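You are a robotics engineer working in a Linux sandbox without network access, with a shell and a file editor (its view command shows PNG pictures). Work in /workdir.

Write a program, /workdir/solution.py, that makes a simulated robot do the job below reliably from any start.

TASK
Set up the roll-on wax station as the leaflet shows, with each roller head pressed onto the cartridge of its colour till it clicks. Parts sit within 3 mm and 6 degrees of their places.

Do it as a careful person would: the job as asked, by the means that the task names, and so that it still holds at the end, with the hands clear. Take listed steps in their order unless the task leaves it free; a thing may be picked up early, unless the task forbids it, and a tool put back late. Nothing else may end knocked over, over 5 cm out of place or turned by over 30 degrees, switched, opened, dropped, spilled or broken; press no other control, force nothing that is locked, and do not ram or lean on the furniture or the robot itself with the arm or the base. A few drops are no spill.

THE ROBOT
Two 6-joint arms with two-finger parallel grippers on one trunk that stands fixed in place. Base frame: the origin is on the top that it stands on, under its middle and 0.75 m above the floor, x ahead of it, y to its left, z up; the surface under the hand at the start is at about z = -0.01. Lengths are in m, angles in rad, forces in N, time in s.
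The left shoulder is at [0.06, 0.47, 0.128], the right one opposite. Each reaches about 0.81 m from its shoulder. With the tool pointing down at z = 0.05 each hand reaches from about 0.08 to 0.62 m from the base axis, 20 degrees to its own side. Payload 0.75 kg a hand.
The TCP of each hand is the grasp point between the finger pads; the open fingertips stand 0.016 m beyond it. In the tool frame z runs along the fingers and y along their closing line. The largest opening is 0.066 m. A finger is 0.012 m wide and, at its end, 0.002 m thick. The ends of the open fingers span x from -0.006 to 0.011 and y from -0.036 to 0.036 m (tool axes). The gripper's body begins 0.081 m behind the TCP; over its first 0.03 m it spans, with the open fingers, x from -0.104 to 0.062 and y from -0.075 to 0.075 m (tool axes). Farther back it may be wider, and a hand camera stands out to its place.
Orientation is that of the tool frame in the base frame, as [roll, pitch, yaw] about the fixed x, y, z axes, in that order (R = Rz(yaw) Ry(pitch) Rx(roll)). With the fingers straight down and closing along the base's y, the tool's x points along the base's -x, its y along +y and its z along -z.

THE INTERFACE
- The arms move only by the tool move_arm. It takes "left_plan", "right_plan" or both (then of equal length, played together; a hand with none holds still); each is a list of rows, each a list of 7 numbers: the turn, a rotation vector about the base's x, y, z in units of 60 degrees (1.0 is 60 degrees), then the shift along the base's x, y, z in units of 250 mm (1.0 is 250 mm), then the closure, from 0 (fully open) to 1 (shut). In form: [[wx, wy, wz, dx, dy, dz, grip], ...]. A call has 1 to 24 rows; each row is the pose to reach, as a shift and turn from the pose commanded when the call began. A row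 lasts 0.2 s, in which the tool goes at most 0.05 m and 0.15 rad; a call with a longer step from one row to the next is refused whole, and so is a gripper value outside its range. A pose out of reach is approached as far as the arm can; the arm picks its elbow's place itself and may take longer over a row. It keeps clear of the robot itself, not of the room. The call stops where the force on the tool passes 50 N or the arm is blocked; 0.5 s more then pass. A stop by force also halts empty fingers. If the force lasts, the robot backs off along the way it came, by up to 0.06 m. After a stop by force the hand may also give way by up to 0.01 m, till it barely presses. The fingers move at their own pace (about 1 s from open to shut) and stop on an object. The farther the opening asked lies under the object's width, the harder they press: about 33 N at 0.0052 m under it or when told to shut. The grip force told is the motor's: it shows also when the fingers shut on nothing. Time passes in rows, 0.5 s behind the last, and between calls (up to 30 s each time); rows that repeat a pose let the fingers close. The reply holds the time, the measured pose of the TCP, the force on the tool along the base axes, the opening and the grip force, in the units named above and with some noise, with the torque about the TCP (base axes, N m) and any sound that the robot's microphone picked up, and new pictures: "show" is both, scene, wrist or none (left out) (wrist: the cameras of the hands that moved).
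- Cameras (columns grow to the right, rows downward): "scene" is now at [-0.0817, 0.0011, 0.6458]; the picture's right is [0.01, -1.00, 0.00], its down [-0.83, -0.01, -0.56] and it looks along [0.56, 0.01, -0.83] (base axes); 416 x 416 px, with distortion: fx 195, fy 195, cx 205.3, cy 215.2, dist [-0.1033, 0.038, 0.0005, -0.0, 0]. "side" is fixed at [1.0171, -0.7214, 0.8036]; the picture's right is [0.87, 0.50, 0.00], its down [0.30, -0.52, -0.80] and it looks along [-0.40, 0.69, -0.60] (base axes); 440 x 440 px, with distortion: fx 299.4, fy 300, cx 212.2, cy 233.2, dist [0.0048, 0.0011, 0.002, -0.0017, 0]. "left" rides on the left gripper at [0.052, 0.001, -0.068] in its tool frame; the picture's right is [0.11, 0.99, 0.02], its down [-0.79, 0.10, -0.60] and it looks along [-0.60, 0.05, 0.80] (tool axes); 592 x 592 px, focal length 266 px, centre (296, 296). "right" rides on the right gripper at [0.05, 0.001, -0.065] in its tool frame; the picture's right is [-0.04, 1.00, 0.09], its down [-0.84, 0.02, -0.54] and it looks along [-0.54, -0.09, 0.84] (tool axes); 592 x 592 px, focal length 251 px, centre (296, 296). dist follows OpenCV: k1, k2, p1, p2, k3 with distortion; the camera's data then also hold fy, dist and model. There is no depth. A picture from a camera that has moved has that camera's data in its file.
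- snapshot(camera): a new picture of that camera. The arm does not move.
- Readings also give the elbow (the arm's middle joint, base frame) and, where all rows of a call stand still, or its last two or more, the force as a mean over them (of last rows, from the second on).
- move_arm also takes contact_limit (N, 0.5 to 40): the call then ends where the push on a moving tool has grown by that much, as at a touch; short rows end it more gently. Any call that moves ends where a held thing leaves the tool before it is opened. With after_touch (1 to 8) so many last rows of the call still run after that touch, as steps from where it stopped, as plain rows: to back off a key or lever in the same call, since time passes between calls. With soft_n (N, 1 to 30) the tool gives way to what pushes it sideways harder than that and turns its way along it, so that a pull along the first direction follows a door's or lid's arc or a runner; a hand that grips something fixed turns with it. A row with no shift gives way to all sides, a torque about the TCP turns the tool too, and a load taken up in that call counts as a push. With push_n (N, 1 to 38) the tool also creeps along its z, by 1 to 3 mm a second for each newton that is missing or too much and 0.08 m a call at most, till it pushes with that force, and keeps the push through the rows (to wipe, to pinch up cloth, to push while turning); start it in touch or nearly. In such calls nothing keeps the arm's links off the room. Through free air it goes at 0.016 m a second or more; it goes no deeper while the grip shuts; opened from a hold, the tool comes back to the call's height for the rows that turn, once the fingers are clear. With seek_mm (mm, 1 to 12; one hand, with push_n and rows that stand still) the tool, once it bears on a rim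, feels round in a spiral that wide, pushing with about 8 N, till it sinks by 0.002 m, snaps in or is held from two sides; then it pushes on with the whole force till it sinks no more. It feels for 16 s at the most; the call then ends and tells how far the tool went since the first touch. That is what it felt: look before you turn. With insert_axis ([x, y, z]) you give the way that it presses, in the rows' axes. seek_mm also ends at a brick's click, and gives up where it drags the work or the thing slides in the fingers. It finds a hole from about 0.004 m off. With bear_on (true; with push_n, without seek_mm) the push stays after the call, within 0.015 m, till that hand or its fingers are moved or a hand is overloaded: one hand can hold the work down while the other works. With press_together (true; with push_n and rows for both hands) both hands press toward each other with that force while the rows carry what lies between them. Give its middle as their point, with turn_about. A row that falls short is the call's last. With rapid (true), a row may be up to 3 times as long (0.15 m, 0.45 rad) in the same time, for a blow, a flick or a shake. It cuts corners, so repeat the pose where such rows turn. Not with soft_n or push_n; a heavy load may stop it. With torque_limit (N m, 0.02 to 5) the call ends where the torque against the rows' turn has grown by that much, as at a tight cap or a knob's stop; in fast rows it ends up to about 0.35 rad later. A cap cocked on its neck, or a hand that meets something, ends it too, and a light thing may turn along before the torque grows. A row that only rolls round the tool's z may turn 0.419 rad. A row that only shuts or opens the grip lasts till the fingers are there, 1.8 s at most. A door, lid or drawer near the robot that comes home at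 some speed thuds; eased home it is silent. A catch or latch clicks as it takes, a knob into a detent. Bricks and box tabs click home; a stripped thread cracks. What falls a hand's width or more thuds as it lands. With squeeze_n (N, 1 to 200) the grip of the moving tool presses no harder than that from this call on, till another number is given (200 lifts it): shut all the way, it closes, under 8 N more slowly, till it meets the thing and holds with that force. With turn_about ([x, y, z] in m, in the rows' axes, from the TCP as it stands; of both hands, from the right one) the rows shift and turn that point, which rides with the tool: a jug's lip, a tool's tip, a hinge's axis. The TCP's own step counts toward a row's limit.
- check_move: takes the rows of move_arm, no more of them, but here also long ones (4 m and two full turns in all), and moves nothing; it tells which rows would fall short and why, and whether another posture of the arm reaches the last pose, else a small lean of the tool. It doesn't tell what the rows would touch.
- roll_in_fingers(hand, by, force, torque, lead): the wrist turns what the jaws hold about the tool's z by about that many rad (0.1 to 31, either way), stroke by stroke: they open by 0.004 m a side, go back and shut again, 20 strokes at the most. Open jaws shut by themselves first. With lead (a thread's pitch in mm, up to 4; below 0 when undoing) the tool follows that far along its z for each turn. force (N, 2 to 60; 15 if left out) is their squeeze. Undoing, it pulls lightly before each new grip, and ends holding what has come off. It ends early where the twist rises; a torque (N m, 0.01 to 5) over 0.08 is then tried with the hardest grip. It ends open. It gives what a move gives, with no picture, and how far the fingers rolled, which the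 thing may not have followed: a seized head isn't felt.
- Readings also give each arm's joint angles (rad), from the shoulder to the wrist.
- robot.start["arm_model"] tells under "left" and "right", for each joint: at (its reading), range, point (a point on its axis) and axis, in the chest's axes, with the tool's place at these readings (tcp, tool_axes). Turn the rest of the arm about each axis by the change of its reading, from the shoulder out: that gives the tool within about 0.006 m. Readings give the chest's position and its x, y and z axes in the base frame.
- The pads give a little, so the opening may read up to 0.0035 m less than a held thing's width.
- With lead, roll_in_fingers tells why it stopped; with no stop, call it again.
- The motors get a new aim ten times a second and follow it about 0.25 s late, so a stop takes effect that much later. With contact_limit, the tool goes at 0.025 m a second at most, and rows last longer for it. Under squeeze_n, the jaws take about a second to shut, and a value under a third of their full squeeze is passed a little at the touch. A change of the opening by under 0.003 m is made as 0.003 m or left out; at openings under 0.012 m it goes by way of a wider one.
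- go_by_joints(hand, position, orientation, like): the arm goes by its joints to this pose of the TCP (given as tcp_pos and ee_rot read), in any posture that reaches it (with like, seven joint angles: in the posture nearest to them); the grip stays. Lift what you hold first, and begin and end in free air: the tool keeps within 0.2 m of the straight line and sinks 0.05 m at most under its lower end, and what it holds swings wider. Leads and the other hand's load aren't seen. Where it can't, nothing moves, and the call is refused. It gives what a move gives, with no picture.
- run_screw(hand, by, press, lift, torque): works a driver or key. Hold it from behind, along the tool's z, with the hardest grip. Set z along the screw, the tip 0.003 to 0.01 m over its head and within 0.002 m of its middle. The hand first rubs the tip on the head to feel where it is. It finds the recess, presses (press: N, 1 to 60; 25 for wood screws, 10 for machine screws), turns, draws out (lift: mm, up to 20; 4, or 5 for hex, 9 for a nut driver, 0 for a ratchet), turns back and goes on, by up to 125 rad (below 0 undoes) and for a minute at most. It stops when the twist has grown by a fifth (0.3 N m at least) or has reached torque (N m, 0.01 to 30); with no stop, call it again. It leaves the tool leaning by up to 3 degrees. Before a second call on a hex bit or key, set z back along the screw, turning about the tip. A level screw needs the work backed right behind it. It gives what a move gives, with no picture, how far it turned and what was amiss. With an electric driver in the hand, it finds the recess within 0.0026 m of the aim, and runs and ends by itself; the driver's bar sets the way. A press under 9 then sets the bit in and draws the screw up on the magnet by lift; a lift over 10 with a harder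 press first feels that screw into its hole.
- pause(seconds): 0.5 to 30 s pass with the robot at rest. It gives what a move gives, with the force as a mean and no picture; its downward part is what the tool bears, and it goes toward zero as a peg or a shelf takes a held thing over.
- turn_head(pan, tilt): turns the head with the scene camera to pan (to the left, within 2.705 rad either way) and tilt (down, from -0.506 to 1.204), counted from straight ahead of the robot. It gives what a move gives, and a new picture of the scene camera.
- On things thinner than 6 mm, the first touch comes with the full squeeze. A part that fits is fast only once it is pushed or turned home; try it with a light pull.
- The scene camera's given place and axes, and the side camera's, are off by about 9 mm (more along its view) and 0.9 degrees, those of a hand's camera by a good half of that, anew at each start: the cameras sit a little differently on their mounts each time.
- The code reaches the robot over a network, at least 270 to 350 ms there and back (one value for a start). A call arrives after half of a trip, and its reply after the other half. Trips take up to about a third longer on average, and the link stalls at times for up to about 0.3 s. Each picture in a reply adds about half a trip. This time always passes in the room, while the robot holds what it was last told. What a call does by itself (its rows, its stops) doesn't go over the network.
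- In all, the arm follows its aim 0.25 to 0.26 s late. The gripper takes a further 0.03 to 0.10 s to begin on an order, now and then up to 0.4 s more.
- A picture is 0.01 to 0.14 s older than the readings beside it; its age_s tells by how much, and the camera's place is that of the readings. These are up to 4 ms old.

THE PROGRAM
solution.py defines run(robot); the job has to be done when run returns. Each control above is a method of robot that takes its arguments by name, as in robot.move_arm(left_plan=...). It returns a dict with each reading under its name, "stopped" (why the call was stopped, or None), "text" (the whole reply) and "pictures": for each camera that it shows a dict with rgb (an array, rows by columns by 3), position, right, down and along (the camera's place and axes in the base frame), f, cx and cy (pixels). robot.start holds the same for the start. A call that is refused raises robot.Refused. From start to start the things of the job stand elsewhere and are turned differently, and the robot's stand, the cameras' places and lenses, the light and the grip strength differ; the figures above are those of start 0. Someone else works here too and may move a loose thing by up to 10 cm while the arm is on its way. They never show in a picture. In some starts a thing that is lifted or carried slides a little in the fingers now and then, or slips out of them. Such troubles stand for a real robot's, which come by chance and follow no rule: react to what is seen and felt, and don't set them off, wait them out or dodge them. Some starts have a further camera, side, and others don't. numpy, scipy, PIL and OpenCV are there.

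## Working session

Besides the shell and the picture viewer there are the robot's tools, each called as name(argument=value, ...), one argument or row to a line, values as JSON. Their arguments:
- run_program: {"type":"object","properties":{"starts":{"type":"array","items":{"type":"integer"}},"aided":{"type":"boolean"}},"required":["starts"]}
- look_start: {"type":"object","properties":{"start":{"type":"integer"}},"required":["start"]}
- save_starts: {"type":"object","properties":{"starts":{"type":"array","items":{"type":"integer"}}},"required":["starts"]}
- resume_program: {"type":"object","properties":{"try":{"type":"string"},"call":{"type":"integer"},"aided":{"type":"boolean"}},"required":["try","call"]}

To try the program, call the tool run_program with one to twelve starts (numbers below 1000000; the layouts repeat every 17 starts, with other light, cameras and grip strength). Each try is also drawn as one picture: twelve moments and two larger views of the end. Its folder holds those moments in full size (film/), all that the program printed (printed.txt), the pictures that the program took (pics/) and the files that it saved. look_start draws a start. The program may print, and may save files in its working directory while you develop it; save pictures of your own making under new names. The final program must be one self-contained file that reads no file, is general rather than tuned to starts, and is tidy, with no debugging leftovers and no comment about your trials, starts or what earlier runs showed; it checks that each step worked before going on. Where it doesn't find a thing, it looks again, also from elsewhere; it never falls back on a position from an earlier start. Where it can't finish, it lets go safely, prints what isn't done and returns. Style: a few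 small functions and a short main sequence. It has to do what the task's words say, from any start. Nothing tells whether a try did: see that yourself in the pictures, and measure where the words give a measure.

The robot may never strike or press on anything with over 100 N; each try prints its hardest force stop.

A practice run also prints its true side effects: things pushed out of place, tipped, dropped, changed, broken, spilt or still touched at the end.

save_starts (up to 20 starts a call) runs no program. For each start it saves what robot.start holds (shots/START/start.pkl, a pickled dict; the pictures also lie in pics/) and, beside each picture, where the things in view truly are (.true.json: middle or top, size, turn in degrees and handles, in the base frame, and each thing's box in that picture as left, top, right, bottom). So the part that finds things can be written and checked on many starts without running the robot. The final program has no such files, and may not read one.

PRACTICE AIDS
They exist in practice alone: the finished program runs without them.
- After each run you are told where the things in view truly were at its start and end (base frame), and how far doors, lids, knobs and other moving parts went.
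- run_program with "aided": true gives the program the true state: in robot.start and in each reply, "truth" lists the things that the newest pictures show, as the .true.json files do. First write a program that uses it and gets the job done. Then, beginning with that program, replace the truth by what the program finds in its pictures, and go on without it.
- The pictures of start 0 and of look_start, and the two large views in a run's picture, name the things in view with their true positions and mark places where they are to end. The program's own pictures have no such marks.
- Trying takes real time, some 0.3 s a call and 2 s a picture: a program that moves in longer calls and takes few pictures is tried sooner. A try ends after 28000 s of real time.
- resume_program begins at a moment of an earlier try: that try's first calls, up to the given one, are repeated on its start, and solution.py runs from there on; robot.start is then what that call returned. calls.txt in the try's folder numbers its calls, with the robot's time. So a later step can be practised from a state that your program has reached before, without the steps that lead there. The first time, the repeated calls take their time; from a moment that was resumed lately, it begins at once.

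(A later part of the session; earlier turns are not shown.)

View /workdir/runs/044_start86/film.png

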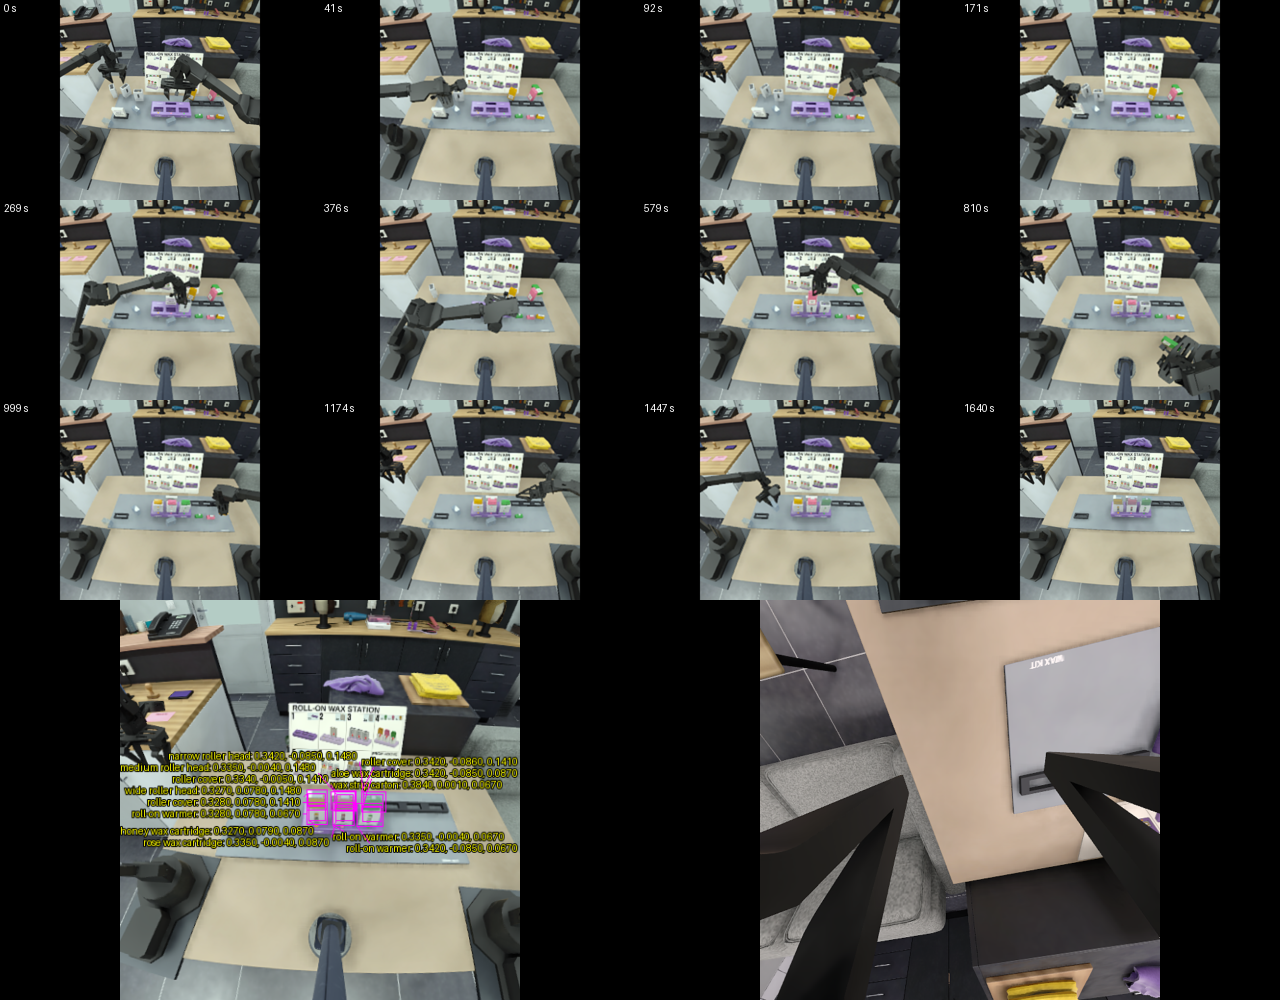

